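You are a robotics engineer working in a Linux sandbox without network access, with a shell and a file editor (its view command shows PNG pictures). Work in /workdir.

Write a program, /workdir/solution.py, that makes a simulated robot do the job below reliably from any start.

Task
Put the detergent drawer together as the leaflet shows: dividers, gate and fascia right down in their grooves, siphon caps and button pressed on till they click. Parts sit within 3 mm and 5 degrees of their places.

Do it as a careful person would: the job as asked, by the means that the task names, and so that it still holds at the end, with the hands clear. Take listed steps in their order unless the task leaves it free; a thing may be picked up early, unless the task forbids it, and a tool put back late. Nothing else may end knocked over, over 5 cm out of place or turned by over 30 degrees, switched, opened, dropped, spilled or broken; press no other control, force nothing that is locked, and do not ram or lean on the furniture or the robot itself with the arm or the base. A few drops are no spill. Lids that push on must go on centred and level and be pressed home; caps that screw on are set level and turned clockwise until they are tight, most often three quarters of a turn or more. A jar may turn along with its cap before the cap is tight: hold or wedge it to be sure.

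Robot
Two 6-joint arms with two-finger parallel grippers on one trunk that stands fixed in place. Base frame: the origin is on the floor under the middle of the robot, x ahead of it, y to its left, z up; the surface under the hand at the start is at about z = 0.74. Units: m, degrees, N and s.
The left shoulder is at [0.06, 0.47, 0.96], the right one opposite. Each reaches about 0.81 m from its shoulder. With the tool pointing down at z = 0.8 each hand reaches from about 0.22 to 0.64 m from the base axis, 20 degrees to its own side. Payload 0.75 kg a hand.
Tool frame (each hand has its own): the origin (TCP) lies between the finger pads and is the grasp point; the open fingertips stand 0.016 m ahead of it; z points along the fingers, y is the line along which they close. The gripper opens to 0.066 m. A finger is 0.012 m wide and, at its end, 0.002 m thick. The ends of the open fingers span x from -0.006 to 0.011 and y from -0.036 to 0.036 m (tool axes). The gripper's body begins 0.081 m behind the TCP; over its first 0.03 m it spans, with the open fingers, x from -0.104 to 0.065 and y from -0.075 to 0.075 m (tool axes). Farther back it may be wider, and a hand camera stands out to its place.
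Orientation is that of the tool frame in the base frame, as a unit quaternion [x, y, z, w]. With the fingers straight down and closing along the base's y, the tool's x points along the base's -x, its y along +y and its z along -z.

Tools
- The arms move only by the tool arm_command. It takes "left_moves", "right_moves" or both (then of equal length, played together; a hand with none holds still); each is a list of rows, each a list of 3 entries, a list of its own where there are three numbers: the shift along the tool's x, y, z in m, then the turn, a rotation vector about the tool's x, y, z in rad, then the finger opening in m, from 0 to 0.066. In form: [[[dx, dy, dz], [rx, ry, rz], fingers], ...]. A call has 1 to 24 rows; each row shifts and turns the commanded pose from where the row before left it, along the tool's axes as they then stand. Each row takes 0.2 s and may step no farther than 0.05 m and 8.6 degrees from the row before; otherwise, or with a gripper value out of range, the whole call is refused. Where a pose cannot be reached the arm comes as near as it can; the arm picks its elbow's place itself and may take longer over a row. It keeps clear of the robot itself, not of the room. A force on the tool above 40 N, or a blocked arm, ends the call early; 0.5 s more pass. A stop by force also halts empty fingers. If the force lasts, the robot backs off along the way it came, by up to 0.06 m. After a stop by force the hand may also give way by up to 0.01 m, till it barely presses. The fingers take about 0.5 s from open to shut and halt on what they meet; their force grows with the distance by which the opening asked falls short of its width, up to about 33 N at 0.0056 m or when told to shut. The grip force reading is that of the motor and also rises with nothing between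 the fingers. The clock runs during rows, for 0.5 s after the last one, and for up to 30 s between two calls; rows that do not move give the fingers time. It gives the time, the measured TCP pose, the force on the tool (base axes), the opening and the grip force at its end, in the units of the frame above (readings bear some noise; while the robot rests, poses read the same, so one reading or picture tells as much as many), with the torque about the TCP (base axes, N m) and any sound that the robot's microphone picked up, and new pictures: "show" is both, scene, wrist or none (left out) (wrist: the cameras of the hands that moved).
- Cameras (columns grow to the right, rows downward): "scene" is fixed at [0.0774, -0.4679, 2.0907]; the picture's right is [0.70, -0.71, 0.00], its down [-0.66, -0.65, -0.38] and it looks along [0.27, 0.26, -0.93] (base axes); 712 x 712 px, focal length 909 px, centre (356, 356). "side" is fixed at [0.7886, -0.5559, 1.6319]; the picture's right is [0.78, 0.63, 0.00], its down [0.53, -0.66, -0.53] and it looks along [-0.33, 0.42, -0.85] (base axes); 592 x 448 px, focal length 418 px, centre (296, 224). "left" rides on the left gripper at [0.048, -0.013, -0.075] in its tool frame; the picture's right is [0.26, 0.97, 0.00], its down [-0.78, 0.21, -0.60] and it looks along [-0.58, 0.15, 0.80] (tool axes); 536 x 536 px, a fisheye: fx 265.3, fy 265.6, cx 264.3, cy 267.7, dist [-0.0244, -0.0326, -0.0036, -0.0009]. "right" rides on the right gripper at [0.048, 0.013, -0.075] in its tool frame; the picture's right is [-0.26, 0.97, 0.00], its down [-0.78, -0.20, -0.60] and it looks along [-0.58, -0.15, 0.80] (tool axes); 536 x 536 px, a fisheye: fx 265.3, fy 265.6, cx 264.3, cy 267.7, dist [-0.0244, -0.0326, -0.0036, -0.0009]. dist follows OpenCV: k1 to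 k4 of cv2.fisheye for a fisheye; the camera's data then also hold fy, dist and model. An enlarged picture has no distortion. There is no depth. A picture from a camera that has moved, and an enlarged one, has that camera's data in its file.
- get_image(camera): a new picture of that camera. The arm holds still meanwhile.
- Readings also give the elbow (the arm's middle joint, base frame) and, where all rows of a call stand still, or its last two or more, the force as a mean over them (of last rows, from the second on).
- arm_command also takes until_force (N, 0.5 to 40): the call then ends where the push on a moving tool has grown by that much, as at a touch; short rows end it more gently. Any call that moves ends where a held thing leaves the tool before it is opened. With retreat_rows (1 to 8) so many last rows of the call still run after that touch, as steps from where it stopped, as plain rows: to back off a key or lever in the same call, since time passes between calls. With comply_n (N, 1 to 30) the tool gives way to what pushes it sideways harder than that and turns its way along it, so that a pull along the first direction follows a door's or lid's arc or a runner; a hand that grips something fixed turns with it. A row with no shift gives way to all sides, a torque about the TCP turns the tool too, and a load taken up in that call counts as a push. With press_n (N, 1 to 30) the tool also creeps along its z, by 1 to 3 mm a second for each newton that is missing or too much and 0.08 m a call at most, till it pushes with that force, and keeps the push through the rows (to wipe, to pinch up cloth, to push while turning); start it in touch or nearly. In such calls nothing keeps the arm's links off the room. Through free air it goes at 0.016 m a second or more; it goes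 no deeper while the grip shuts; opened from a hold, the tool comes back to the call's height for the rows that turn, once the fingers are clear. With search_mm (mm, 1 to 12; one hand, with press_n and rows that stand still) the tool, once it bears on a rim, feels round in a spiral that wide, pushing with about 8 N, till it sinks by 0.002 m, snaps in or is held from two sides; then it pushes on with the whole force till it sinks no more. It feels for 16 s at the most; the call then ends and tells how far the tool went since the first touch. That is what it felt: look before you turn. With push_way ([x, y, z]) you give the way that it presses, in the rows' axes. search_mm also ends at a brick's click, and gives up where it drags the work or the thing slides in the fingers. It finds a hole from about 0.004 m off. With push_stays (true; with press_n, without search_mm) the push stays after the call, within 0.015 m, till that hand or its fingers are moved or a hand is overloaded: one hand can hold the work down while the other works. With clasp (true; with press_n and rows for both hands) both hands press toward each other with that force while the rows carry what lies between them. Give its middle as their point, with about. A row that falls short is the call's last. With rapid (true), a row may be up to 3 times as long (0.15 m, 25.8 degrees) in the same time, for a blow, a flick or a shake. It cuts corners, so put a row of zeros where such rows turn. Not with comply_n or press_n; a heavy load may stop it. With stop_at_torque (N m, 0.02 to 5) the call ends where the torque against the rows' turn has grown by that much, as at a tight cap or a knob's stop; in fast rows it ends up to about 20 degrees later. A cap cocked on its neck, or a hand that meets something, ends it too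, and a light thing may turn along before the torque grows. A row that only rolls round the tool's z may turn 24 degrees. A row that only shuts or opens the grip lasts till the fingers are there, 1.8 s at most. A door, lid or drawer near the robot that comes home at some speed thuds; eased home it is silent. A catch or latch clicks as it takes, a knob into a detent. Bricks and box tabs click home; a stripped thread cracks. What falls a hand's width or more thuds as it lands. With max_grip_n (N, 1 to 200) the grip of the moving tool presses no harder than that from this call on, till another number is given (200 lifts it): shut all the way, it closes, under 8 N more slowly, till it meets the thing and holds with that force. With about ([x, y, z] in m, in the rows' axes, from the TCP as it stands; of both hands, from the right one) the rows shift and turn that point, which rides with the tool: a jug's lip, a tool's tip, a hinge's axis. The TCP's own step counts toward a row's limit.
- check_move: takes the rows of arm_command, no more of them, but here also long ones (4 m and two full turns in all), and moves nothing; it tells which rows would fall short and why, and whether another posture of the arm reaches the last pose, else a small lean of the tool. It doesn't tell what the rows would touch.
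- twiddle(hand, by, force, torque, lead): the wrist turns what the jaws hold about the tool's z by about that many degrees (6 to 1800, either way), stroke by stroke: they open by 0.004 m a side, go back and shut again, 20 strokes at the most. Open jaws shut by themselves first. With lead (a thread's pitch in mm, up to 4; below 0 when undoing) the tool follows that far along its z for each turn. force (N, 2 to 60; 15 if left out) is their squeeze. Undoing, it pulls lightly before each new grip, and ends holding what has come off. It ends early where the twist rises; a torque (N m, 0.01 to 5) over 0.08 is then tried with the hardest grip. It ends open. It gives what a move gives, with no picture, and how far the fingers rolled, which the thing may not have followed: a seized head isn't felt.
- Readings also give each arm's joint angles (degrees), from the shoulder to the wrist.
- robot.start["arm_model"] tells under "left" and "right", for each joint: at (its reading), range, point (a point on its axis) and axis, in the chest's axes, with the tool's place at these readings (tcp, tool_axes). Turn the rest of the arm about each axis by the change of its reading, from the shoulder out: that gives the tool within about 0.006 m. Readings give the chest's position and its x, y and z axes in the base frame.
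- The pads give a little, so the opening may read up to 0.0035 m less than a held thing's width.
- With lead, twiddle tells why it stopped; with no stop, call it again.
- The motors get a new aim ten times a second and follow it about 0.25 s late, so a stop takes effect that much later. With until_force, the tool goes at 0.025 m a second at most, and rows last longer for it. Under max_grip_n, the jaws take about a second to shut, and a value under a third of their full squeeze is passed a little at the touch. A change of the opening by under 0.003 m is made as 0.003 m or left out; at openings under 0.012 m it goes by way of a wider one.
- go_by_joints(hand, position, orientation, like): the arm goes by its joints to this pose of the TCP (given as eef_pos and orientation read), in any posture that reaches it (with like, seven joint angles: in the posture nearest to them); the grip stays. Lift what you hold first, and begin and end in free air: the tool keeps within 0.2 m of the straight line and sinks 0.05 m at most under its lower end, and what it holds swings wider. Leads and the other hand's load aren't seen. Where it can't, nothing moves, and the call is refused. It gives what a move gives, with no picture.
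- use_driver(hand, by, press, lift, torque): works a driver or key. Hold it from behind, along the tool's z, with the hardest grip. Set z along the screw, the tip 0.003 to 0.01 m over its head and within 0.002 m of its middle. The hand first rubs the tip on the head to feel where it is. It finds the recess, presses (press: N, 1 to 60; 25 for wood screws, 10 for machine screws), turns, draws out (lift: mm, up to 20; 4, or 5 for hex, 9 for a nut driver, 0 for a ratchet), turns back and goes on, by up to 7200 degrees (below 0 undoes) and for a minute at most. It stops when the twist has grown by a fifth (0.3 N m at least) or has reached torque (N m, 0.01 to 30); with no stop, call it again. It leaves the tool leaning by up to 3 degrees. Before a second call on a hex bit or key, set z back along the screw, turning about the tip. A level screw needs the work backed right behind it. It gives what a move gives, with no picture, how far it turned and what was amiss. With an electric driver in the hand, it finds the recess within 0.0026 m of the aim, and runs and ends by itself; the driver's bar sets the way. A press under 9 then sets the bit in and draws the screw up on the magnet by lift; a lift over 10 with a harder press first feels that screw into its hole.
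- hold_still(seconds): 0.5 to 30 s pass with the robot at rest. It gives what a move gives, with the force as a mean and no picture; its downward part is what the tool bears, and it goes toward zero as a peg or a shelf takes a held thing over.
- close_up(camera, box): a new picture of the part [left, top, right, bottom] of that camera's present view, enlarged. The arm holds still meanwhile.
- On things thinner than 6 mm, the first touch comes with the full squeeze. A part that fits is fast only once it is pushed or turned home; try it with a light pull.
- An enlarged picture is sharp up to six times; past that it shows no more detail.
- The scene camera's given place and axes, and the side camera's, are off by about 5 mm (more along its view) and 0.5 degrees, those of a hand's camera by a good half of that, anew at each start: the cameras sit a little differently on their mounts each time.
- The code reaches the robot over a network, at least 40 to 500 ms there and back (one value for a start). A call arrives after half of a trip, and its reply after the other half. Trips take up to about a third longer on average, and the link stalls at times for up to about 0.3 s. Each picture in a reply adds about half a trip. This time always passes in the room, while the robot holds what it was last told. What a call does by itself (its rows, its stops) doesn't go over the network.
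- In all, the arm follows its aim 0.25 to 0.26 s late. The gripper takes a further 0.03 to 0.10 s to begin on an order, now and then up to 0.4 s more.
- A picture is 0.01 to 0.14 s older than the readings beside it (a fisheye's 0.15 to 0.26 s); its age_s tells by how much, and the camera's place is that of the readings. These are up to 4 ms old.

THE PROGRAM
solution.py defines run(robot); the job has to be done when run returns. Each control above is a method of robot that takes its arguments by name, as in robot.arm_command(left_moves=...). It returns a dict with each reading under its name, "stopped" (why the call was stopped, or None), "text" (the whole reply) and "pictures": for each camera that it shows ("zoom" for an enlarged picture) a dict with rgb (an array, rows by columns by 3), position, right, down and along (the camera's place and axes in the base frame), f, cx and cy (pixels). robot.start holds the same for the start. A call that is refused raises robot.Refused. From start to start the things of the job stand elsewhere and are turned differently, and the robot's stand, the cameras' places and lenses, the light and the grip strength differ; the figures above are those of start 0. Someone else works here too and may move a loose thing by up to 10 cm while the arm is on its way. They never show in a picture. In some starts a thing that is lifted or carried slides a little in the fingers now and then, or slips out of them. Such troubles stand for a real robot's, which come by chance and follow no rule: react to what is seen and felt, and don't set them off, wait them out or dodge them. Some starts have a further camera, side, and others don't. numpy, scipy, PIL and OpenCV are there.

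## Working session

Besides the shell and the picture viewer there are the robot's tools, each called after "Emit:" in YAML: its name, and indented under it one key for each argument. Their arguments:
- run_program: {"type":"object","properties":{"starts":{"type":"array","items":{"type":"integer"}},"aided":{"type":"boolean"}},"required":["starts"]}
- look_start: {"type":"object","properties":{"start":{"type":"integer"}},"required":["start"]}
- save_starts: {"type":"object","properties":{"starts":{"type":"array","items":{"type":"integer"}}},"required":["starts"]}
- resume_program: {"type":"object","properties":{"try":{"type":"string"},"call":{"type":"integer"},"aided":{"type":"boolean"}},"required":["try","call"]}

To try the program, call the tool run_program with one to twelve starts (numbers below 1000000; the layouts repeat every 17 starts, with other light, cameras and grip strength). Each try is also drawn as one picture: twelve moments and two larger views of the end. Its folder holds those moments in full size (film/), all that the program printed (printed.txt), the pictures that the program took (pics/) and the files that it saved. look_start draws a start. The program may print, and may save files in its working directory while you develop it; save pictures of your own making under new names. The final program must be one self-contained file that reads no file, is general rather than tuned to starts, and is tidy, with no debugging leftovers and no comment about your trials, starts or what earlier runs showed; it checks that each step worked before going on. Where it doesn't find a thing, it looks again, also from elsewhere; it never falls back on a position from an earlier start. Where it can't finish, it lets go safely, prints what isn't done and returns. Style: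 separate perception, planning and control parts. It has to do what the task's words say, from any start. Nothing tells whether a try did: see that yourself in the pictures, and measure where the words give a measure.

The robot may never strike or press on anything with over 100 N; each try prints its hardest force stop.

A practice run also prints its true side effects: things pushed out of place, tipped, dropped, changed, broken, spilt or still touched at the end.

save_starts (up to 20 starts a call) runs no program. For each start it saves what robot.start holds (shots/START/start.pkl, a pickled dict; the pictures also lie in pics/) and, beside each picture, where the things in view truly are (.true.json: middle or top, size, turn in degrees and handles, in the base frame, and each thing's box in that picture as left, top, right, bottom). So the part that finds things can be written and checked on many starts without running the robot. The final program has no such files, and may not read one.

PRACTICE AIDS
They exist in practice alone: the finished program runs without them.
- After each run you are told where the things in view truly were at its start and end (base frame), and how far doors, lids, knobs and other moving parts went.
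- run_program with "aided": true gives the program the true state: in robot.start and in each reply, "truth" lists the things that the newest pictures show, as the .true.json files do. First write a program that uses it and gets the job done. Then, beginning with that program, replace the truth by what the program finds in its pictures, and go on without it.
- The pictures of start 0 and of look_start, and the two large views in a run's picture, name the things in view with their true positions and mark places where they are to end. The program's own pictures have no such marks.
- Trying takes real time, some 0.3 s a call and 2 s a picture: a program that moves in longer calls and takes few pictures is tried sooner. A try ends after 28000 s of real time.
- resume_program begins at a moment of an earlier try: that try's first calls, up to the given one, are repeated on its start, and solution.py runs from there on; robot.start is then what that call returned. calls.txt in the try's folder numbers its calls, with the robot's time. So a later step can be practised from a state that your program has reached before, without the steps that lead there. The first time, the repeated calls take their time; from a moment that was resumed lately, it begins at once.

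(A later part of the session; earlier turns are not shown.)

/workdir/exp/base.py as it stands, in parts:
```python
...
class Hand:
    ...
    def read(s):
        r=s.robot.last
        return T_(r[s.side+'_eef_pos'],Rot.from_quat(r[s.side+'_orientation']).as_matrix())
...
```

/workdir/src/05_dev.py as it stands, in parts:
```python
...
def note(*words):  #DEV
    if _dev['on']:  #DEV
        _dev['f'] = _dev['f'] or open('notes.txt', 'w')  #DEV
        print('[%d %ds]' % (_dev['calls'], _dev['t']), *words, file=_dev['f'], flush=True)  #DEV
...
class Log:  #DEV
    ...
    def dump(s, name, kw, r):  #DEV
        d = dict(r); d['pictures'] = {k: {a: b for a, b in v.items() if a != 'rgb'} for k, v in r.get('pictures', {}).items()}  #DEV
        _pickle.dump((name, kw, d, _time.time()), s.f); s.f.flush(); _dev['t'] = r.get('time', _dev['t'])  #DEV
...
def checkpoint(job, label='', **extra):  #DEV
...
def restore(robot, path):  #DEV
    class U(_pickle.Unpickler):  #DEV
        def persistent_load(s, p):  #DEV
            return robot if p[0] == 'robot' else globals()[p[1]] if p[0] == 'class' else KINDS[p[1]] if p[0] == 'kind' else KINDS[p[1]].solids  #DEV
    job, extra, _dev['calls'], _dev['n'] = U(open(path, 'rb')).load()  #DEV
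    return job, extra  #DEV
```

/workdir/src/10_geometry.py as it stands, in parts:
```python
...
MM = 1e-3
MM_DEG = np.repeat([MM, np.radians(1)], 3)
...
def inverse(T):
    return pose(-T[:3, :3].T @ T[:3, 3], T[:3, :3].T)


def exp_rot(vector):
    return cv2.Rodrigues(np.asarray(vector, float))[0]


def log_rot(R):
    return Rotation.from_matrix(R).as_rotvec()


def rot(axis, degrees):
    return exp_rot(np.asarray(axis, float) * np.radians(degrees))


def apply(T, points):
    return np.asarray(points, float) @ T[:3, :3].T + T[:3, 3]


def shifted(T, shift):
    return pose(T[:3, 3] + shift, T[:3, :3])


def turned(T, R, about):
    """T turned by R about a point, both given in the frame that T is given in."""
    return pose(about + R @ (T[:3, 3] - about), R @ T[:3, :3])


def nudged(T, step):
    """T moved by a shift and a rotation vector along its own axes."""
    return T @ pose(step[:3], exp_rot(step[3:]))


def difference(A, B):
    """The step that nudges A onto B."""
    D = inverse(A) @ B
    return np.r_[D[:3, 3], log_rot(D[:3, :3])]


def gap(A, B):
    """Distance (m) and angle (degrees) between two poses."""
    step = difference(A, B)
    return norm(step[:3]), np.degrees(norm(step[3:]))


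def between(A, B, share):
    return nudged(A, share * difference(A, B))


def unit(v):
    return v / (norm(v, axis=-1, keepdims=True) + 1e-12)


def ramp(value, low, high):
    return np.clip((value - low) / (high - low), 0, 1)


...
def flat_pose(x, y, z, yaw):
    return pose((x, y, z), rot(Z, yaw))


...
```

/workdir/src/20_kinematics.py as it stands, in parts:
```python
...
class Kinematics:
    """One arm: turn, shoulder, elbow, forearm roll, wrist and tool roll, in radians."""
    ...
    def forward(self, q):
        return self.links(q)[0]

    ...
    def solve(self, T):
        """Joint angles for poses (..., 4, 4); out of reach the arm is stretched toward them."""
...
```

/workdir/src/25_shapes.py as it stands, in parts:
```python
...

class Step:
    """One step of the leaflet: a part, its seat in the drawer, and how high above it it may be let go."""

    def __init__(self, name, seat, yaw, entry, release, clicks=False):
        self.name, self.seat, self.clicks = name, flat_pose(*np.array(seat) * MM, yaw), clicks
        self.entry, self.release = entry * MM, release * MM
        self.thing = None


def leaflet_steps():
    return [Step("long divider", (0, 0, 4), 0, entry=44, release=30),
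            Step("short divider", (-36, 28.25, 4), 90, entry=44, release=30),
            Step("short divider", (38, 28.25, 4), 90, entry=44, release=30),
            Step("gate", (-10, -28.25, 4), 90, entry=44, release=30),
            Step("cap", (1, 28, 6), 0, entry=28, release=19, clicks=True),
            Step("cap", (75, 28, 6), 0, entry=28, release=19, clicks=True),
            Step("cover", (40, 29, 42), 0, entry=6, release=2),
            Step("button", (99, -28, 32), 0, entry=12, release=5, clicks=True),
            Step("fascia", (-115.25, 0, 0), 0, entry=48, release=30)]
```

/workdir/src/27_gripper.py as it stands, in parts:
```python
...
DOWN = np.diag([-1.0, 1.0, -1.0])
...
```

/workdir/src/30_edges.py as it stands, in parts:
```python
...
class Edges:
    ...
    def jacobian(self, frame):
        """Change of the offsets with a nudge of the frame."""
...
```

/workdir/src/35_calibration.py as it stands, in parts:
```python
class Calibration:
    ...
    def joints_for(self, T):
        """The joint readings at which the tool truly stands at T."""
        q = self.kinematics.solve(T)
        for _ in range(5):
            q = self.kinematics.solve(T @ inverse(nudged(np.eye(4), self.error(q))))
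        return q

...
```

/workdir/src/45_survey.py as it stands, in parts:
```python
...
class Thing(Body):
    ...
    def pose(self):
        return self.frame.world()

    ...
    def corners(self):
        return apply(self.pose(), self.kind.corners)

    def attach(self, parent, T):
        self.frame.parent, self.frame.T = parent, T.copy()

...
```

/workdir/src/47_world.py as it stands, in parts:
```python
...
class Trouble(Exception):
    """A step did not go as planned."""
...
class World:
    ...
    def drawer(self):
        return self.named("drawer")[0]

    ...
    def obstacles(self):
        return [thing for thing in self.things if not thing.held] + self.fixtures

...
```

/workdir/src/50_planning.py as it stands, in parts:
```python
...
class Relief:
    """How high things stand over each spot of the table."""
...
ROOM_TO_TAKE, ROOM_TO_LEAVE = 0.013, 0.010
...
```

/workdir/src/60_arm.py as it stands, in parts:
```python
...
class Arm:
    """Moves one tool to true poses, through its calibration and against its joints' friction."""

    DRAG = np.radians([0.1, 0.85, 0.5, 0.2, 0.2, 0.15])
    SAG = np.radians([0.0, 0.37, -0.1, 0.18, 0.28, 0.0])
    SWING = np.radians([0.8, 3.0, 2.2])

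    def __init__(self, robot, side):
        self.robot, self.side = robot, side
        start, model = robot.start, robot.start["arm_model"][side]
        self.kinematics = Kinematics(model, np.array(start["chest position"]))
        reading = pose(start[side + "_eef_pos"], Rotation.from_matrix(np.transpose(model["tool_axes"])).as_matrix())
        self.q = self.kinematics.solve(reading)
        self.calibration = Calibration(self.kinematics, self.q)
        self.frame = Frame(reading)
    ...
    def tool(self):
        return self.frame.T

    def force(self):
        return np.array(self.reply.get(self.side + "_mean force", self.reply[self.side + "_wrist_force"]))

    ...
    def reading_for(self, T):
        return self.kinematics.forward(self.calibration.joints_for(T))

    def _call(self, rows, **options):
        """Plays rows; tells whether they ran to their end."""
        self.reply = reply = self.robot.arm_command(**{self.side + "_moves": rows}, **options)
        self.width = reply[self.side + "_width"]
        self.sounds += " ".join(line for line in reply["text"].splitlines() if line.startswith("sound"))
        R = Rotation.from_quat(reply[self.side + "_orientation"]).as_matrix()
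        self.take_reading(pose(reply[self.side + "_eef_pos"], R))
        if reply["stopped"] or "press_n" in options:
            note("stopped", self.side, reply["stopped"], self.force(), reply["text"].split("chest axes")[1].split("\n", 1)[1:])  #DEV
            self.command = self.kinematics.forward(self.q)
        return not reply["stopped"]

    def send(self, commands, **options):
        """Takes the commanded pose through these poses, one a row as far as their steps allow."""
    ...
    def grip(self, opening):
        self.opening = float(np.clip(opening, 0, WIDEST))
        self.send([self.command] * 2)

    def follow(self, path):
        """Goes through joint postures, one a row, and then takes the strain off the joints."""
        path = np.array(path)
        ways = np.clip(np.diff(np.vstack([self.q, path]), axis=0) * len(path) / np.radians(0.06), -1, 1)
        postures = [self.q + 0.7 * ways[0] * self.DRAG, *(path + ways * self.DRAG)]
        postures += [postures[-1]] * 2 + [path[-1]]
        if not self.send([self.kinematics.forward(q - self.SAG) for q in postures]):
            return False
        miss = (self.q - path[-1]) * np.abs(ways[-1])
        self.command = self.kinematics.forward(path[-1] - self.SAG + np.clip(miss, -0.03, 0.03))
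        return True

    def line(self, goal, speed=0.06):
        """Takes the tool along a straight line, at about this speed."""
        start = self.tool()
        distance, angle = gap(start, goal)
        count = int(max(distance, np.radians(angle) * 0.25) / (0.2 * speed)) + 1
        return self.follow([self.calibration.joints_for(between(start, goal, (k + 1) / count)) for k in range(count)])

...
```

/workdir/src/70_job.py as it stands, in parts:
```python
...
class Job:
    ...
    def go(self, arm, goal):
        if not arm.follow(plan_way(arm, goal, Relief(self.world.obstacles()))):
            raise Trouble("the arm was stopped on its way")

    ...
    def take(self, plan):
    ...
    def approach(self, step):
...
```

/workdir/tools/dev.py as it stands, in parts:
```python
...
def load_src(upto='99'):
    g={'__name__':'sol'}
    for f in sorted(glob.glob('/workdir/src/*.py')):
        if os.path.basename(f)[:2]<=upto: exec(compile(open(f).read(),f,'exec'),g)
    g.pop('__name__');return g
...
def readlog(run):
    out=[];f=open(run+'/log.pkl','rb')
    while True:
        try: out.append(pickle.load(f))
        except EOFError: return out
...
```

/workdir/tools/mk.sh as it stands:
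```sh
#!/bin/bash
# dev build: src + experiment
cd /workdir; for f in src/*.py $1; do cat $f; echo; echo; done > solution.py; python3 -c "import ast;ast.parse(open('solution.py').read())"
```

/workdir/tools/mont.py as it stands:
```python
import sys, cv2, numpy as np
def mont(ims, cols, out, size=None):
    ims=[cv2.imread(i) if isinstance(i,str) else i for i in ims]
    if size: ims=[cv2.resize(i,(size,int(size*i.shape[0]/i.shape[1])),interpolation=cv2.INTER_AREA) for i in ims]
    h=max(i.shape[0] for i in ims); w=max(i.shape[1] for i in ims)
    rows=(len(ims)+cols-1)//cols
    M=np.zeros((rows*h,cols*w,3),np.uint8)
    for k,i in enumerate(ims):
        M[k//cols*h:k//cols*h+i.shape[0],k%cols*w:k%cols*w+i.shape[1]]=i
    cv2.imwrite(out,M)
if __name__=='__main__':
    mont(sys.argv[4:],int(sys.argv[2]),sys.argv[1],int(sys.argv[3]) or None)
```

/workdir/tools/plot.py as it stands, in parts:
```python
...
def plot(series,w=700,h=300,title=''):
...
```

```bash
cd /workdir && cat > exp/e16.py <<'EOF'
def run(robot):
    robot=Log(robot);J,ex=restore(robot,'/workdir/runs/016_start8/state034.pkl');W=J.world;plan=ex['plan']
    arm=plan.arm;thing=plan.thing;rng=np.random.default_rng(0);out=[]
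    H=arm.tool().copy();point=thing.frame.T[:3,3]
    goals=[shifted(H,(0,0,.03)),shifted(H,(-.06,-.1,.04)),pose((.33,-.25,.9),rot(Z,-30)@DOWN)]
    for G in goals:
      for gain in (.5,.9):
        T=shifted(G,rng.normal(size=3)*.004)
        J.go(arm,shifted(T,Z*.035));arm.line(shifted(T,Z*.012),.03)
        tr=[]
        for k in range(22):
            want=arm.reading_for(T);got=arm.kinematics.forward(arm.q)
            e=apply(want,point)-apply(got,point);tr.append(np.r_[e/MM,np.degrees(log_rot(want[:3,:3]@got[:3,:3].T))])
            step=np.clip(gain*e,-.002,.002);step[2]=-.001
            arm.send([shifted(arm.command,step/2),shifted(arm.command,step)])
        out.append(np.array(tr))
    _pickle.dump(out,open('ramp.pkl','wb'))
EOF
tools/mk.sh exp/e16.py
```

```text
(no output)
```

Emit:
resume_program:
  try: "runs/016_start8"
  call: 34

```text
start 8: the program ran to its end; ended at 270 s after 144 calls; force stops 0; side effects: dd wall is still touched; picture: runs/020_start8/film.png
truly, at the start (base frame, m): detergent drawer middle [0.449, -0.004, 0.764], turned -99.0 degrees; long divider middle [0.477, -0.29, 0.771], turned -88.0 degrees; short divider middle [0.42, 0.249, 0.771], turned -89.0 degrees; short divider middle [0.421, 0.184, 0.771], turned -89.0 degrees; liquid gate middle [0.31, 0.215, 0.776], turned -89.0 degrees; softener cover middle [0.393, -0.221, 0.759], turned 90.0 degrees; drawer fascia middle [0.369, 0.316, 0.784], turned -89.0 degrees; siphon cap middle [0.295, -0.18, 0.757], turned -47.0 degrees; siphon cap middle [0.296, -0.282, 0.757], turned 143.0 degrees; release button middle [0.404, -0.403, 0.757], turned -68.0 degrees; divider board middle [0.37, 0.254, 0.75], turned -89.0 degrees; drawer leaflet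 middle [0.679, 0.007, 0.873], turned -92.0 degrees; yellow t-shirt middle [0.625, 0.514, 0.775], its own corners (two of the hem, then the upper outer ends) [[0.63, 0.594, 0.742], [0.648, 0.518, 0.741], [0.527, 0.497, 0.741], [0.698, 0.574, 0.743]], the middle of its top edge [0.572, 0.422, 0.742], 17% lying open; siphon board middle [0.392, -0.293, 0.751], turned -88.0 degrees
truly, at the end (base frame, m): detergent drawer middle [0.449, -0.004, 0.764], turned -99.0 degrees; long divider middle [0.323, -0.252, 0.857], turned -31.0 degrees; short divider middle [0.42, 0.249, 0.771], turned -89.0 degrees; short divider middle [0.421, 0.184, 0.771], turned -89.0 degrees; liquid gate middle [0.31, 0.215, 0.776], turned -89.0 degrees; softener cover middle [0.393, -0.221, 0.759], turned 90.0 degrees; drawer fascia middle [0.369, 0.316, 0.784], turned -89.0 degrees; siphon cap middle [0.297, -0.179, 0.757], turned 28.0 degrees; siphon cap middle [0.297, -0.281, 0.757], turned 58.0 degrees; release button middle [0.404, -0.403, 0.757], turned -69.0 degrees; siphon board middle [0.392, -0.293, 0.751], turned -88.0 degrees; drawer leaflet middle [0.679, 0.007, 0.873], turned -92.0 degrees
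```

```bash
cd /workdir && rm -f view/a.png; cat > exp/pl1.py <<'EOF'
import sys;sys.path.insert(0,'/workdir/tools')
from dev import *;from plot import plot
o=pickle.load(open(sorted(glob.glob('runs/*/ramp.pkl'))[-1],'rb'))
ims=[plot([t[:,0],t[:,1],t[:,2]/5,0*t[:,0]],500,260,'x y z/5') for t in o]
for t in o: print(t[0,3:],t[-1,3:])
cv2.imwrite('view/a.png',np.vstack([np.hstack(ims[i::2]) for i in (0,1)]))
EOF
python3 exp/pl1.py
```

```text
[ 0.404 -0.532  0.118] [-0.522  0.554  0.127]
[ 0.242 -0.298  0.102] [-0.512  0.678 -0.166]
[ 0.199 -0.153 -0.043] [-0.247  0.46  -0.313]
[ 0.276 -0.188  0.462] [0.081 0.346 0.093]
[ 0.441 -0.39   0.175] [-0.247  0.146 -0.052]
[ 0.296 -0.46  -0.058] [-0.335  0.299  0.046]
```

View /workdir/view/a.png

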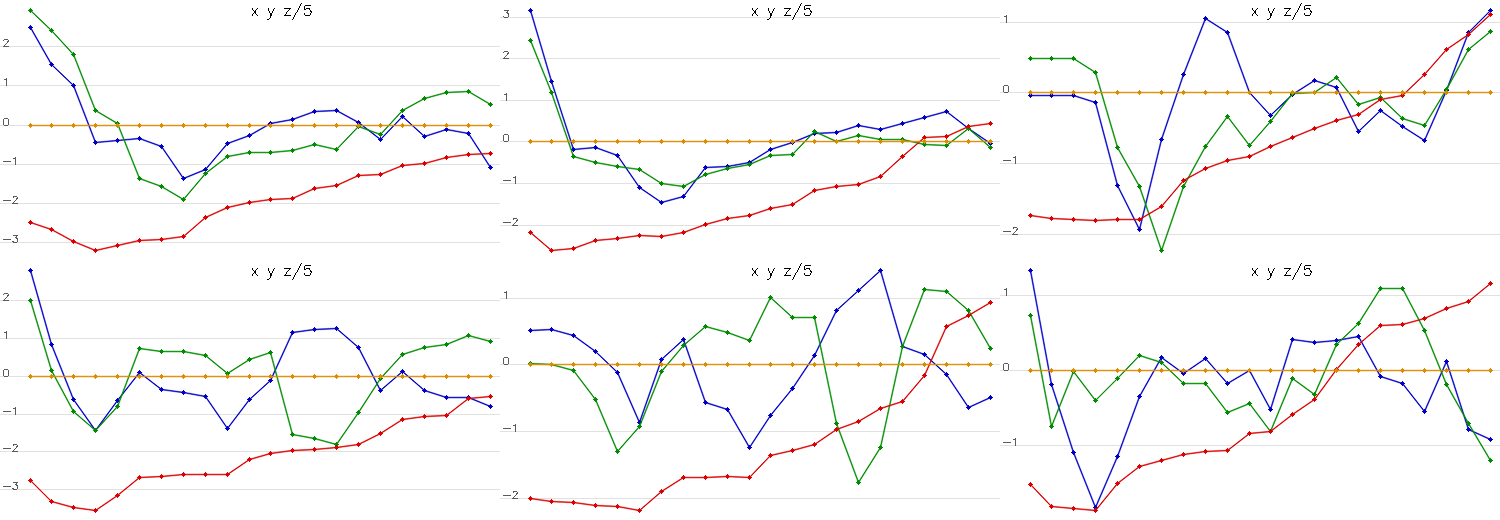

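```bash
cd /workdir
cat > exp/kp2.py <<'EOF'
import sys;sys.path.insert(0,'/workdir/tools')
from dev import *
g=load_src('27');globals().update(g)
for run in ('019_start8','019_start3'):
  L=readlog('runs/'+run);s=L[0][2];S=[];U=[]
  for side in ('left','right'):
    K=Kinematics(s['arm_model'][side],np.array(s['chest position']));prev=None
    for n,kw,d,t in L[1:]:
        if n=='arm_command' and len(kw.get(side+'_moves',[]))==12:
            T=pose(d[side+'_eef_pos'],Rotation.from_quat(d[side+'_orientation']).as_matrix());q=K.solve(T)
            tau=K.jacobian(q).T@np.r_[T[:3,:3].T@d[side+'_wrist_force'],T[:3,:3].T@d[side+'_wrist_torque']]
            if prev is not None and np.abs(q-prev[0]).max()<.05: S.append(np.degrees(q-prev[0]));U.append(tau-prev[1])
            prev=q,tau
  S=np.array(S);U=np.array(U);sg=np.sign(S[:,1:2])
  print('dq',(S*sg).mean(0),'dtau',(U*sg).mean(0),'+-',(U*sg).std(0),'K Nm/deg',(U*sg).mean(0)/(S*sg).mean(0))
EOF
python3 exp/kp2.py; cat exp/kp.py | head -30
```

```text
dq [ 0.19  1.41 -0.9   0.39  0.44  0.08] dtau [ 0.05 -0.45 -3.79  0.16 -2.19  0.06] +- [0.33 0.33 1.16 0.13 0.76 0.04] K Nm/deg [ 0.25 -0.32  4.19  0.4  -4.98  0.74]
dq [ 0.2   1.4  -1.08  0.49  0.47  0.1 ] dtau [ 0.03 -0.47 -3.85  0.16 -2.21  0.08] +- [0.3  0.26 1.09 0.16 0.74 0.03] K Nm/deg [ 0.15 -0.33  3.58  0.32 -4.74  0.74]
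import sys;sys.path.insert(0,'tools')
from dev import *
globals().update(load_src('69'))
for run in ('runs/008_start3','runs/011_start3','runs/007_start1','runs/004_start8'):
  log=readlog(run);st=log[0][2]
  for side in ('right',):
    K=Kinematics(st['arm_model'][side],np.array(st['chest position']))
    def rp(r): return pose(r[side+'_eef_pos'],Rotation.from_quat(r[side+'_orientation']).as_matrix())
    cmd=rp(st);E=[];Tq=[]
    for i,(n,kw,r,t) in enumerate(log[1:]):
        if n!='arm_command': continue
        for row in kw.get(side+'_moves',[]): cmd=nudged(cmd,np.r_[row[0],row[1]])
        T=rp(r);q=K.solve(T);R=T[:3,:3]
        Tq.append(K.jacobian(q).T@np.r_[R.T@r[side+'_wrist_force'],R.T@r[side+'_wrist_torque']]);E.append(K.solve(cmd)-q)
    E=np.array(E);Tq=np.array(Tq)
    print(run,len(E))
    for j in range(6):
        a=np.polyfit(Tq[:,j],np.degrees(E[:,j]),1);print('  ',j,'kp %.0f'%(-57.3/a[0]),'off %.2f'%a[1],'res %.2f'%np.std(np.degrees(E[:,j])-np.polyval(a,Tq[:,j])),'tau range',np.percentile(Tq[:,j],[3,97]).round(2))
```

```bash
cd /workdir && python3 - <<'EOF'
import re
p='src/25_shapes.py';s=open(p).read()
i=s.index('class Step:')
s=s[:i]+'''class Step:
    """One step of the leaflet: a part, its seat in the drawer, and its way there (drawer's axes).

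    entry is how high over its seat the part meets its guide, release how high it may be let go.
    A plate has hardly any play along its length, so it comes tilted: its low corner enters with
    room to spare, and a slanting descent takes that corner home before the other one enters.
    """

    def __init__(self, name, seat, yaw, entry, release, depth, clicks=False,
                 low=(0, 0), tilt=0.0, aside=(0, 0), slant=(0, 0), play=0.7):
        self.name, self.seat, self.clicks = name, flat_pose(*np.array(seat) * MM, yaw), clicks
        self.entry, self.release, self.depth, self.play = entry * MM, release * MM, depth * MM, play * MM
        self.low, self.aside, self.tilt = np.r_[low, 0] * MM, np.r_[aside, 0] * MM, tilt
        self.way = unit(np.r_[slant, -1.0])
        self.thing = None

    def at_mouth(self, goal):
        """The part's pose as its low corner reaches the guide."""
        T = turned(goal, rot(unit(np.cross(Z, self.low)), self.tilt), goal[:3, 3] + self.low)
        return shifted(T, self.aside + self.entry * Z)

    def feet(self, goal):
        """The lower corners that have to enter, in the part's own frame."""
        return np.array([self.low, -self.low]) @ goal[:3, :3]


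def leaflet_steps():
    def across(name, x, side):
        return Step(name, (x, 28.25 * side, 4), 90, entry=44, release=30, depth=7.5,
                    low=(0, -26.5 * side), tilt=5, aside=(0, 2.5 * side), slant=(0, -0.8 * side))

    return [Step("long divider", (0, 0, 4), 0, entry=44, release=30, depth=9.5,
                 low=(111.5, 0), tilt=1.6, aside=(-2.3, 0), slant=(0.65, 0), play=0.8),
            across("short divider", -36, 1), across("short divider", 38, 1), across("gate", -10, -1),
            Step("cap", (1, 28, 6), 0, entry=28, release=19, depth=6, clicks=True),
            Step("cap", (75, 28, 6), 0, entry=28, release=19, depth=6, clicks=True),
            Step("cover", (40, 29, 42), 0, entry=6, release=2, depth=4),
            Step("button", (99, -28, 32), 0, entry=12, release=5, depth=5, clicks=True),
            Step("fascia", (-115.25, 0, 0), 0, entry=48, release=30, depth=10,
                 low=(0, 63), tilt=3, aside=(-0.45, 1.3), slant=(0.2, -0.45), play=0.45)]
'''
open(p,'w').write(s)

p='src/60_arm.py';s=open(p).read()
i=s.index('    def follow(self')
s=s[:i]+'''    def follow(self, path, ease=True):
        """Goes through joint postures, one a row, and then eases the strain on the joints."""
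        path = np.array(path)
        ways = np.clip(np.diff(np.vstack([self.q, path]), axis=0) * len(path) / np.radians(0.06), -1, 1)
        postures = [self.q + 0.7 * ways[0] * self.DRAG, *(path + ways * self.DRAG)]
        if ease:
            postures += [postures[-1]] * 2 + [path[-1]]
        return self.send([self.kinematics.forward(q - self.SAG) for q in postures])

    def line(self, goal, speed=0.06, ease=True):
        """Takes the tool along a straight line, at about this speed."""
        start = self.tool()
        distance, angle = gap(start, goal)
        count = int(max(distance, np.radians(angle) * 0.25) / (0.2 * speed)) + 1
        path = [self.calibration.joints_for(between(start, goal, (k + 1) / count)) for k in range(count)]
        return self.follow(path, ease)

    def steer(self, goal, way, points, play, stop=0.0, steps=40):
        """Creeps along a way through the goal, till stop beyond it, keeping points of the tool on their lines.

        With a play it holds back while they are farther off than that; tells how far off they end.
        """
        wanted = self.reading_for(goal)
        way = unit(self.reading_for(shifted(goal, 0.01 * way))[:3, 3] - wanted[:3, 3])
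        for count in range(steps + 1):
            reached = self.kinematics.forward(self.q)
            misses = apply(wanted, points) - apply(reached, points)
            ahead = misses.mean(0) @ way + stop
            misses -= misses.mean(0) @ way * way
            off = norm(misses, axis=1).max()
            turn = log_rot(wanted[:3, :3] @ reached[:3, :3].T)
            note("   steer %.1f" % (ahead / MM), misses.mean(0) / MM, round(off / MM, 1), np.degrees(turn), self.force())  #DEV
            lined_up = play is None or off < play + 0.3 * max(ahead, 0)
            if count == steps or (ahead < 0.0005 and lined_up):
                return off
            advance = np.clip(ahead, -0.001, np.clip(ahead / 5, 0.001, 0.002) if lined_up else 0.0003)
            command = shifted(self.command, advance * way + np.clip(0.4 * misses.mean(0), -0.0012, 0.0012))
            askew = norm(misses - misses.mean(0), axis=1).max() > 0.6 * (play or 1) or norm(turn) > np.radians(1.2)
            if play and askew:
                command = turned(command, exp_rot(0.5 * turn), apply(command, points).mean(0))
            if not self.send([between(self.command, command, 0.5), command]):
                return np.inf

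    def press(self, force, seconds):
        """Pushes straight down with this force."""
        way = self.reading_for(shifted(self.tool(), -0.01 * Z))[:3, 3] - self.reading_for(self.tool())[:3, 3]
        return self.send([self.command] * int(seconds / 0.2), press_n=force,
                         push_way=unit(way @ self.command[:3, :3]).tolist())
'''
s=s.replace('''    SWING = np.radians([0.8, 3.0, 2.2])\n''','').replace('[0.1, 0.85, 0.5, 0.2, 0.2, 0.15]','[0.13, 0.72, 0.5, 0.2, 0.22, 0.1]').replace('[0.0, 0.37, -0.1, 0.18, 0.28, 0.0]','[0.0, 0.35, -0.15, 0.15, 0.35, 0.0]')
s=s.replace('''        self.sounds += " ".join(line for line in reply["text"].splitlines() if line.startswith("sound"))
''','''        self.sounds += " ".join(line for line in reply["text"].splitlines() if line.startswith("sound"))
        if "sound" in reply["text"]: note("SOUND", [l for l in reply["text"].splitlines() if "sound" in l])  #DEV
''')
open(p,'w').write(s)

p='src/70_job.py';s=open(p).read()
s+='''
    def insert(self, step, plan):
        """Starts the held part in its guide and slides it down as far as the fingers have room."""
        arm, thing, world = plan.arm, plan.thing, self.world
        mouth, feet = step.at_mouth(plan.goal), step.feet(plan.goal)

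        def tool_for(T, back=0.0):
            return world.drawer.pose() @ shifted(T, -back * step.way) @ inverse(thing.frame.T)

        def steer(play, stop, steps):
            way = world.drawer.pose()[:3, :3] @ step.way
            return arm.steer(tool_for(mouth), way, apply(thing.frame.T, feet), play, stop, steps)

        def look(**options):
            guide = apply(world.drawer.pose() @ mouth, thing.kind.corners)
            world.look(arm, np.vstack([thing.corners(), guide, guide - 0.02 * Z]), **options)
            note("rel", apply(inverse(world.drawer.pose()) @ thing.pose(), feet).ravel() / MM - (apply(plan.goal, feet) + step.entry * Z).ravel() / MM)  #DEV
            return apply(inverse(world.drawer.pose()) @ thing.pose(), feet) - apply(plan.goal, feet)

        self.go(arm, tool_for(mouth, 0.035))
        look(sought=world.drawer)
        checkpoint(self, "hover", plan=plan)  #DEV
        for _ in range(5):
            arm.line(tool_for(mouth, 0.016), 0.025, ease=False)
            look()
            steer(step.play, -0.006, 14)
            look()
            steer(step.play, -0.002, 20)
            length = step.depth / -step.way[2]
            steer(None, length, int(length / MM) + 6)
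            offsets = look()
            if offsets[:, 2].max() < step.entry - 0.0012 and np.abs(offsets[:, :2]).max() < 0.0035:
                break
            arm.line(shifted(arm.tool(), 0.02 * Z), 0.03)
            arm.line(tool_for(mouth, 0.035))
            look(sought=world.drawer)
        else:
            raise Trouble("the part does not enter its guide")
        around = Relief(world.obstacles())
        rise = max(around.rise(tool_for(plan.goal)[None], plan.width + room, 2)[0] for room in (0, ROOM_TO_LEAVE))
        arm.line(tool_for(shifted(plan.goal, Z * np.clip(rise, 0.0005, step.release))), 0.02)
        look()
        note("down", rise, arm.force())  #DEV
        arm.grip(plan.width + ROOM_TO_LEAVE)
        thing.attach(world.drawer.frame, inverse(world.drawer.pose()) @ thing.pose())
        thing.held, thing.seated, arm.holds, step.thing = False, True, None, thing
        arm.line(shifted(arm.tool(), 0.035 * Z))
        world.look(arm, thing.corners(), checked=thing)
        note("left at", difference(plan.goal, thing.frame.T) / MM_DEG)  #DEV
        checkpoint(self, "released", plan=plan)  #DEV
'''
open(p,'w').write(s)
EOF
cat > exp/e17.py <<'EOF'
def run(robot):
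    robot=Log(robot);J,ex=restore(robot,'/workdir/runs/016_start8/state017.pkl');W=J.world;J.steps=leaflet_steps()
    for st in J.steps[:5]:
        plan=J.approach(st);J.take(plan);J.insert(st,plan)
        plan.thing.frame.T=plan.goal.copy() if not st.clicks else plan.thing.frame.T
EOF
tools/mk.sh exp/e17.py
```

```text
(no output)
```

Emit:
resume_program:
  try: "runs/016_start8"
  call: 17

```text
start 8: the program crashed; ended at 641 s after 432 calls; force stops 0; side effects: dd cross1 is still touched; picture: runs/021_start8/film.png
truly, at the start (base frame, m): detergent drawer middle [0.449, -0.004, 0.764], turned -99.0 degrees; long divider middle [0.477, -0.29, 0.771], turned -88.0 degrees; short divider middle [0.42, 0.249, 0.771], turned -89.0 degrees; short divider middle [0.421, 0.184, 0.771], turned -89.0 degrees; liquid gate middle [0.31, 0.215, 0.776], turned -89.0 degrees; softener cover middle [0.393, -0.221, 0.759], turned 90.0 degrees; drawer fascia middle [0.369, 0.316, 0.784], turned -89.0 degrees; siphon cap middle [0.295, -0.18, 0.757], turned -47.0 degrees; siphon cap middle [0.296, -0.282, 0.757], turned 143.0 degrees; release button middle [0.404, -0.403, 0.757], turned -68.0 degrees; divider board middle [0.37, 0.254, 0.75], turned -89.0 degrees; drawer leaflet middle [0.679, 0.007, 0.873], turned -92.0 degrees; yellow t-shirt middle [0.625, 0.514, 0.775], its own corners (two of the hem, then the upper outer ends) [[0.63, 0.594, 0.742], [0.648, 0.518, 0.741], [0.527, 0.497, 0.741], [0.698, 0.574, 0.743]], the middle of its top edge [0.572, 0.422, 0.742], 17% lying open; siphon board middle [0.392, -0.293, 0.751], turned -88.0 degrees
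truly, at the end (base frame, m): detergent drawer middle [0.446, -0.007, 0.764], turned -99.0 degrees; long divider middle [0.446, -0.007, 0.766], turned -99.0 degrees; short divider middle [0.48, 0.024, 0.766], turned 81.0 degrees; short divider middle [0.502, -0.058, 0.834], turned -101.0 degrees; liquid gate middle [0.31, 0.212, 0.776], turned -90.0 degrees; softener cover middle [0.393, -0.221, 0.759], turned 89.0 degrees; drawer fascia middle [0.37, 0.312, 0.784], turned -90.0 degrees; siphon cap middle [0.294, -0.18, 0.757], turned -157.0 degrees; siphon cap middle [0.296, -0.283, 0.757], turned -120.0 degrees; release button middle [0.404, -0.402, 0.757], turned -69.0 degrees; drawer leaflet middle [0.679, 0.007, 0.873], turned -92.0 degrees; siphon board middle [0.392, -0.293, 0.751], turned -88.0 degrees; divider board middle [0.37, 0.25, 0.75], turned -90.0 degrees
Traceback (most recent call last):
  File "solution.py", line 1876, in run
    plan=J.approach(st);J.take(plan);J.insert(st,plan)
                                     ~~~~~~~~^^^^^^^^^
  File "solution.py", line 1858, in insert
    raise Trouble("the part does not enter its guide")
<run_path>.Trouble: the part does not enter its guide
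```

```bash
cd /workdir && grep -v "steer" runs/021_start8/notes.txt | cut -c1-150 | head -90; grep steer runs/021_start8/notes.txt | head -50
```

```text
[21 34s] look 1 [ 3.69 -0.26 -0.67  0.13  0.63  0.75] drawe:0.66 sipho:0.83 cover:0.30 cap:0.55 cap:0.61 butto:0.46 long :0.83
[21 34s] plan long divider right -1.64 lean 23.0 [19.27  0.   40.4 ] rise 0.0
[25 41s] look 2 [-0.38 -0.73  0.05 -0.73 -0.2  -0.19] sipho:0.75 cover:0.67 long :0.81
[27 44s] look 3 [-0.07  0.23  0.06 -0.35 -0.13 -0.09] sipho:0.86 cover:0.59 long :0.79
[27 44s] take miss [ 2.78 -1.22 -4.05 -0.29  0.35  0.05]
[29 47s] look 4 [-0.   -0.05 -0.04 -0.05  0.01  0.  ] sipho:0.87 cover:0.59 long :0.81
[29 47s] take miss [ 2.97 -0.63 -3.91 -0.41  0.41  0.07]
[31 50s] look 5 [ 0.03  0.11  0.   -0.04  0.03 -0.01] sipho:0.86 cover:0.60 long :0.81
[31 50s] take miss [ 2.23 -0.57 -3.98 -0.35  0.38  0.22]
[32 52s] gripped 0.0022 33.0
[34 55s] look 6 [0.09 0.7  0.29 0.78 0.37 0.23] sipho:0.74 cover:0.52 cap:0.70 cap:0.53 long :0.71
[34 55s] in hand [ 5.43  0.16 -5.01 -0.53 -6.54 -0.2 ] 0.0018
[36 60s] look 7 [ 2.32 -1.52  0.09  0.57  0.15  0.18] drawe:0.77 divid:0.82 gate:0.53 long :0.71 fasci:0.35 short:0.59 short:0.77
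[36 60s] rel [-20.91   1.04  20.52 -20.89  -1.37  22.91]
[36 60s] checkpoint hover
[38 63s] look 8 [ 0.03 -0.26 -0.01  0.03  0.03  0.02] drawe:0.77 divid:0.78 gate:0.35 long :0.70 short:0.74
[38 63s] rel [-7.36 -0.39  2.26 -7.35 -1.57  3.6 ]
[53 82s] look 9 [ 0.02 -0.02  0.07  0.08  0.06  0.04] drawe:0.78 divid:0.80 gate:0.43 long :0.72 short:0.75
[53 82s] rel [-6.82  2.    5.81 -6.65  2.25 14.41]
[83 121s] look 10 [ 0.76 -0.52  0.43  0.04 -0.07 -0.02] drawe:0.78 divid:0.71 gate:0.27 long :0.70 short:0.66
[83 121s] rel [ 1.37  0.24 -9.79  1.47 -0.55 -3.26]
[85 125s] look 11 [-0.92 -0.14 -0.4   0.19  0.37 -0.01] drawe:0.15 divid:0.65 sipho:0.00 long :0.61
[85 125s] rel [  1.4    5.93 -41.72   1.43   4.96 -44.68]
[85 125s] down -0.019342585834861484 [-1.1 -0.2  4.9]
[88 129s] look 12 [-0.41 -0.36 -0.41 -0.07 -0.08  0.4 ] drawe:0.29 divid:0.65 long :0.68 short:0.51
[88 129s] left at [ 1.69  3.15 -1.12 -0.08 -1.74  0.43]
[88 129s] checkpoint released
[93 146s] look 13 [ 3.89  3.49  3.61 -2.68 -1.89  0.96] drawe:0.54 divid:0.70 gate:0.46 fasci:0.62 short:0.69 short:0.59
[93 146s] plan short divider left -1.79 lean 23.0 [ 5.27  0.   40.4 ] rise 0.0
[97 153s] look 14 [ 0.06 -0.18  0.78 -0.4  -0.32 -0.25] divid:0.61 fasci:0.48 short:0.64
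[99 157s] look 15 [ 0.26  0.54  0.13  0.05 -0.16  0.01] divid:0.66 fasci:0.47 short:0.57
[99 157s] take miss [2.95 2.93 0.77 0.42 0.68 0.1 ]
[101 159s] look 16 [ 0.12  0.05  0.03  0.11 -0.07  0.02] divid:0.67 fasci:0.50 short:0.51
[101 159s] take miss [ 2.93  4.6   2.38 -0.16  0.39 -0.1 ]
[103 162s] look 17 [-0.03 -0.19  0.03 -0.15  0.08 -0.02] divid:0.73 fasci:0.54 short:0.42
[103 162s] take miss [ 3.83  4.02  2.96 -1.52  0.56 -0.64]
[104 164s] gripped 0.0018 33.1
[106 167s] look 18 [ 0.45  0.87 -0.43 -0.41  0.1  -0.28] divid:0.43 fasci:0.39 short:0.58
[106 167s] in hand [-0.17  0.2   1.22  0.45  0.58  0.34] 0.0018
[110 181s] look 19 [-1.05  1.2  -0.87 -0.42  0.02 -0.07] drawe:0.68 short:0.62
[110 181s] rel [ 4.27 25.02 22.31  4.99 24.81 26.98]
[110 181s] checkpoint hover
[112 183s] look 20 [ 0.37 -0.01 -0.92  0.18  0.08  0.1 ] drawe:0.62 short:0.55
[112 183s] rel [ 1.66 13.15  4.2   2.04 12.94  9.  ]
[120 193s] look 21 [ 0.11  0.17 -0.26  0.02 -0.1   0.01] drawe:0.63 short:0.53
[120 193s] rel [ 1.43  6.75  4.89  1.82  6.5  10.05]
[142 221s] look 22 [-0.09 -0.03  0.27 -0.07 -0.02 -0.03] drawe:0.67 long :0.48 short:0.59
[142 221s] rel [ 1.39  2.12 -2.31  2.1   1.91  2.38]
[145 227s] look 23 [-0.04 -0.08  0.1  -0.08 -0.08 -0.04] drawe:0.70 short:0.71
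[145 227s] rel [ 3.23 25.88 21.09  3.39 25.69 25.59]
[147 229s] look 24 [ 0.04  0.03 -0.21  0.   -0.06  0.01] drawe:0.66 short:0.59
[147 229s] rel [ 2.3  12.25  3.62  2.62 12.08  7.79]
[162 248s] look 25 [ 0.07  0.12 -0.19  0.05 -0.03  0.02] drawe:0.68 short:0.64
[162 248s] rel [ 1.24  5.31  6.47  1.53  5.13 10.82]
[186 278s] look 26 [ 1.27 -0.6   1.29 -0.07 -0.15  0.  ] drawe:0.70 long :0.63 short:0.66
[186 278s] rel [ 0.12 -0.15 -7.83  0.42 -0.34 -3.27]
[188 282s] look 27 [-0.58 -0.8  -0.76  0.15  0.03 -0.16] drawe:0.70 long :0.45 short:0.41
[188 282s] rel [  0.38   0.28 -36.16  -0.16   0.27 -36.78]
[188 282s] down 0.008302646632255217 [-1.   0.8 -0.1]
[191 287s] look 28 [ 0.17 -0.21 -0.2  -0.05  0.07 -0.05] drawe:0.54 short:0.57
[191 287s] left at [-1.63 -1.37  3.69 -1.53 -1.07  0.44]
[191 287s] checkpoint released
[195 298s] look 29 [ 2.25  1.08 -0.51  0.6   0.83  0.08] drawe:0.68 divid:0.86 long :0.87 fasci:0.71 short:0.50 short:0.51
[195 298s] plan short divider left -5.46 lean 38.0 [ 6.48  0.   38.85] rise 0.005563681286743782
[200 311s] look 30 [-0.09 -2.35 -0.11 -0.25  0.49 -0.18] drawe:0.62 divid:0.75 short:0.71
[202 314s] look 31 [ 0.01 -0.55  0.61 -0.62  0.15 -0.2 ] drawe:0.60 divid:0.69 short:0.56
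[202 314s] take miss [ 0.5  -1.16 -2.03  0.33  0.49  0.05]
[204 317s] look 32 [-0.26 -0.06  0.01 -0.15  0.03 -0.04] drawe:0.62 divid:0.66 short:0.62
[204 317s] take miss [-0.91 -1.27 -1.22  0.13 -0.18 -0.11]
[205 319s] gripped 0.0018 32.3
[207 322s] look 33 [ 0.52 -1.26 -1.09  0.33 -0.13 -0.5 ] drawe:0.73 divid:0.79 short:0.36
[207 322s] in hand [-1.14  0.36 -0.94  0.46  4.09  0.76] 0.0018
[209 327s] look 34 [-0.24 -0.02 -0.15  0.02 -0.03 -0.03] drawe:0.82 short:0.52
[209 327s] rel [ 2.75 26.95 24.37  2.1  26.6  30.45]
[209 327s] checkpoint hover
[211 330s] look 35 [ 0.82 -1.06 -1.04  0.12 -0.18  0.13] drawe:0.73 short:0.53
[211 330s] rel [-1.93 13.06  0.51 -1.84 12.89  4.77]
[217 337s] look 36 [-0.4   0.78  1.15  0.22 -0.11  0.13] drawe:0.69 short:0.52
[217 337s] rel [2.07 6.67 3.15 1.81 6.41 8.39]
[241 368s] look 37 [-0.07  0.18 -0.18  0.18 -0.07  0.1 ] drawe:0.72 short:0.44
[241 368s] rel [ 2.49  0.25 -5.3   2.14 -0.5   3.58]
[244 373s] look 38 [-0.32 -0.    0.66 -0.06 -0.   -0.04] drawe:0.83 short:0.51
[244 373s] rel [ 0.51 26.27 23.98  0.47 26.1  28.2 ]
[246 376s] look 39 [-0.09 -0.77 -0.74  0.02 -0.12  0.11] drawe:0.64 short:0.53
[246 376s] rel [-3.28 10.75 -0.03 -2.86 10.58  4.27]
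[261 395s] look 40 [ 0.    0.04  0.26 -0.1   0.01 -0.06] drawe:0.64 short:0.55
[261 395s] rel [ 4.05 10.94 14.44  4.67 10.72 19.12]
[297 441s] look 41 [ 0.26  0.49 -0.49  0.24 -0.06  0.12] drawe:0.68 short:0.42
[297 441s] rel [ 2.86  2.16 -2.99  2.52  1.69  4.05]
[300 446s] look 42 [-0.28  0.28  0.46  0.02 -0.02 -0.02] drawe:0.82 short:0.50
[38 63s]    steer -3.5 [ 0.1  -3.62  2.28] 6.1 [ 1.26 -0.34 -0.24] [ 7.1  6.7 -3. ]
[39 65s]    steer -3.0 [-0.26 -2.32  1.5 ] 3.7 [ 0.65 -0.19 -0.1 ] [ 8.2  7.7 -3.2]
[40 67s]    steer -1.5 [-0.1  -1.47  0.94] 1.8 [ 0.05 -0.26  0.03] [ 7.4  8.2 -2.4]
[41 68s]    steer -1.1 [ 0.18 -0.91  0.56] 1.2 [-0.04 -0.38  0.16] [ 6.8  6.7 -3.3]
[42 69s]    steer -1.5 [-0.25 -0.24  0.18] 1.3 [ 0.21 -0.38  0.42] [ 3.6  1.9 -4.5]
[43 70s]    steer -2.1 [-0.26  0.35 -0.19] 1.4 [ 0.45 -0.32  0.45] [-0.6 -0.4 -3.7]
[44 72s]    steer 0.3 [ 0.8  -0.45  0.19] 1.3 [-0.12 -0.19 -0.21] [ 3.9  4.  -3.1]
[45 73s]    steer 0.8 [ 0.75 -0.29  0.1 ] 1.2 [-0.12 -0.19 -0.21] [ 3.8  3.9 -2.6]
[46 74s]    steer 1.2 [ 0.59 -0.25  0.09] 1.0 [-0.12 -0.19 -0.21] [ 4.3  4.6 -2.5]
[47 75s]    steer 2.0 [ 0.61 -0.32  0.13] 1.4 [-0.35 -0.05 -0.35] [ 5.7  5.1 -3. ]
[48 77s]    steer 1.0 [-0.77  0.5  -0.23] 1.3 [ 0.08  0.13 -0.2 ] [ 3.5  3.8 -3. ]
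[49 78s]    steer 1.4 [-0.9   0.61 -0.29] 1.4 [ 0.01  0.22 -0.18] [ 4.8  3.8 -2.5]
[50 79s]    steer 1.6 [-0.88  0.82 -0.42] 1.6 [ 0.01  0.22 -0.18] [ 1.1  2.1 -3.2]
[51 81s]    steer 2.0 [-1.22  0.8  -0.37] 1.6 [-0.09  0.28 -0.08] [ 3.6  3.2 -2.1]
[52 82s]    steer 2.3 [-1.7   0.92 -0.38] 2.2 [-0.13  0.5   0.05] [ 7.   5.7 -1.5]
[53 82s]    steer 6.3 [-2.04  0.34  0.02] 2.5 [-0.53  0.42  0.08] [ 7.   5.7 -1.5]
[54 84s]    steer 5.7 [-1.44  0.46 -0.13] 2.1 [-0.56  0.36  0.09] [ 7.   5.7 -1.6]
[55 85s]    steer 5.5 [-0.83  0.51 -0.23] 1.7 [-0.58  0.22 -0.02] [ 2.3  2.2 -3.2]
[56 87s]    steer 4.1 [ 0.11  1.05 -0.67] 1.5 [-0.2  -0.1   0.16] [-0.5 -1.4 -2.1]
[57 88s]    steer 4.3 [ 0.03  1.07 -0.68] 1.5 [-0.2  -0.1   0.16] [ 1.6  1.2 -0.9]
[58 89s]    steer 4.5 [ 0.17  1.01 -0.66] 1.4 [-0.17 -0.08  0.07] [-1.4 -1.1 -1.5]
[59 90s]    steer 4.7 [ 0.06  1.01 -0.64] 1.4 [-0.16  0.07  0.11] [1.7 0.8 0. ]
[60 92s]    steer 5.1 [-0.06  1.04 -0.65] 1.6 [-0.25  0.18  0.06] [ 3.   2.5 -0.7]
[61 93s]    steer 5.5 [-0.57  0.92 -0.51] 1.6 [-0.32  0.31 -0.08] [2.  2.2 0.1]
[62 94s]    steer 5.3 [-0.48  0.82 -0.46] 1.5 [-0.32  0.31 -0.08] [-1.6 -2.2  0.5]
[63 96s]    steer 3.7 [ 0.61  1.71 -1.15] 2.4 [ 0.14 -0.1   0.08] [-3.2 -4.1  1. ]
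[64 97s]    steer 4.1 [ 0.76  1.25 -0.88] 1.9 [ 0.16 -0.08 -0.  ] [-3.4 -3.5  0.3]
[65 98s]    steer 3.8 [ 0.34  0.78 -0.53] 1.1 [ 0.07 -0.02  0.1 ] [-4.5 -3.3  0.9]
[66 100s]    steer 4.8 [-1.03  0.61 -0.27] 1.6 [-0.07  0.3   0.18] [1.3 1.2 1.1]
[67 101s]    steer 4.6 [-0.82  0.44 -0.18] 1.0 [-0.06  0.34  0.02] [ 0.3 -0.4  0.5]
[68 102s]    steer 4.4 [-0.89  0.27 -0.07] 1.1 [-0.16  0.45 -0.03] [2.  2.1 0.3]
[69 104s]    steer 2.3 [-0.24 -0.27  0.2 ] 0.5 [-0.06  0.34  0.02] [2.7 2.  1.1]
[70 105s]    steer 2.2 [-0.25 -0.44  0.3 ] 0.7 [-0.06  0.34  0.02] [0.8 0.8 1.7]
[71 106s]    steer 2.0 [-0.16 -0.59  0.39] 0.9 [-0.08  0.37 -0.05] [1.  1.6 1.2]
[72 107s]    steer -0.5 [ 0.75 -0.68  0.35] 1.3 [-0.07  0.23 -0.18] [2.2 2.2 1.4]
[73 109s]    steer -2.0 [ 1.46 -0.86  0.37] 2.1 [ 0.    0.15 -0.19] [3.4 3.4 0.6]
[73 109s]    steer 11.3 [ 1.43 -0.81  0.35] 2.0 [ 0.02  0.18 -0.19] [3.4 3.4 0.6]
[74 110s]    steer 9.2 [ 2.   -0.76  0.25] 2.6 [ 0.09  0.1  -0.21] [3.3 3.9 0.3]
[75 111s]    steer 9.1 [ 1.16 -0.52  0.2 ] 1.6 [-0.06  0.27 -0.17] [2.2 2.  1.4]
[76 113s]    steer 8.6 [-0.26 -0.22  0.17] 0.8 [-0.13  0.35 -0.15] [1.7 2.  1.9]
[77 114s]    steer 6.1 [ 0.4  -0.58  0.32] 0.9 [-0.13  0.35 -0.15] [ 3.1  2.7 -0.1]
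[78 115s]    steer 5.5 [ 0.81 -0.55  0.25] 1.3 [-0.06  0.27 -0.17] [1.9 1.8 2.1]
[79 116s]    steer 5.5 [ 0.4  -0.74  0.42] 1.3 [-0.2   0.47 -0.29] [1.7 1.5 2.4]
[80 118s]    steer 2.8 [ 0.09 -0.26  0.15] 0.7 [-0.15  0.37 -0.22] [2.6 3.4 0.8]
[81 119s]    steer 1.8 [ 0.48 -0.32  0.15] 1.2 [-0.05  0.31 -0.33] [1.8 2.8 1.7]
[82 121s]    steer 0.3 [ 0.9  -0.18  0.01] 1.6 [ 0.02  0.22 -0.34] [2.3 3.7 0. ]
[112 183s]    steer 3.8 [-4.14  2.58  3.63] 6.1 [-0.62  0.24  0.49] [ 8.2 -9.7 -2.4]
[113 185s]    steer 3.9 [-3.2   0.02  2.52] 4.1 [-0.78  0.15  0.52] [ 9.8 -8.5 -1.5]
[114 187s]    steer 3.4 [-1.9   0.28  1.53] 2.5 [-0.78  0.15  0.52] [ 7.  -9.  -2.3]
[115 188s]    steer 2.4 [-1.99  0.1   1.58] 2.6 [-0.8   0.15  0.63] [  8.9 -10.3  -0.8]
```

```bash
cd /workdir && cat > exp/cmd2.py <<'EOF'
import sys;sys.path.insert(0,'/workdir/tools')
from dev import *
g=load_src('27');globals().update(g)
L=readlog('runs/019_start8');s=L[0][2];side='left';A=None;K=Kinematics(s['arm_model'][side],np.array(s['chest position']))
k=0
for n,kw,d,t in L[1:]:
    if n=='go_by_joints' and kw['hand']==side: A=pose(kw['position'],Rotation.from_quat(kw['orientation']).as_matrix())
    elif n=='arm_command' and side+'_moves' in kw and A is not None:
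        for r in kw[side+'_moves']: A=nudged(A,np.r_[r[0],r[1]])
    else: continue
    T=pose(d[side+'_eef_pos'],Rotation.from_quat(d[side+'_orientation']).as_matrix())
    print(A[:3,3]*1e3,T[:3,3]*1e3,np.degrees(K.solve(T)-K.solve(A)),np.abs(A[:3,:3]@A[:3,:3].T-np.eye(3)).max());k+=1
    if k>12:break
EOF
python3 exp/cmd2.py
```

```text
[  51.18  220.05 1069.9 ] [  51.3  222.7 1065.3] [-0.17  0.07  0.82  0.22  0.   -0.22] 4.440892098500626e-16
[  51.18  220.05 1069.9 ] [  51.   222.5 1065.5] [ 0.15  0.11  0.76 -0.26  0.02  0.09] 4.440892098500626e-16
[300.29 299.15 901.47] [294.5 300.7 893.5] [-0.42  0.83  0.86  0.01 -0.22 -0.34] 3.3306690738754696e-16
[305.4  299.35 906.61] [300.4 300.8 901.3] [-0.18  0.19  0.97 -0.25 -0.38  0.17] 7.771561172376096e-16
[305.4  299.35 906.61] [304.7 300.5 901.5] [-0.03  1.23 -0.3   0.23  0.54 -0.04] 1.1102230246251565e-15
[305.4  299.35 906.61] [300.2 301.7 903.2] [ 0.03 -0.09  0.86 -0.41  0.08  0.48] 4.997521319977545e-16
[305.4  299.35 906.61] [304.4 300.7 901.7] [ 0.19  1.09 -0.18 -0.16  0.47  0.39] 6.661338147750939e-16
[425.78  78.19 893.04] [424.8  81.6 880.3] [ 0.21  1.34 -0.03 -0.15  0.47  0.23] 4.440892098500626e-16
[420.82  77.58 889.57] [416.3  79.8 882.3] [-0.12  0.32  0.72 -0.28  0.12 -0.15] 9.992007221626409e-16
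[420.82  77.58 889.57] [419.8  82.2 871.9] [ 0.25  1.84  0.05 -0.01  0.38  0.17] 1.1102230246251565e-15
[420.82  77.58 889.57] [416.7  80.  884.2] [-0.1   0.12  0.7  -0.2   0.2  -0.17] 9.992007221626409e-16
[420.82  77.58 889.57] [419.6  81.9 871.4] [ 0.04  1.96 -0.07  0.54  0.51 -0.31] 1.4432899320127035e-15
[420.53  77.72 897.11] [416.9  81.4 878.7] [-0.03  1.79  0.23 -0.01  0.5  -0.37] 8.069672585579751e-16
```

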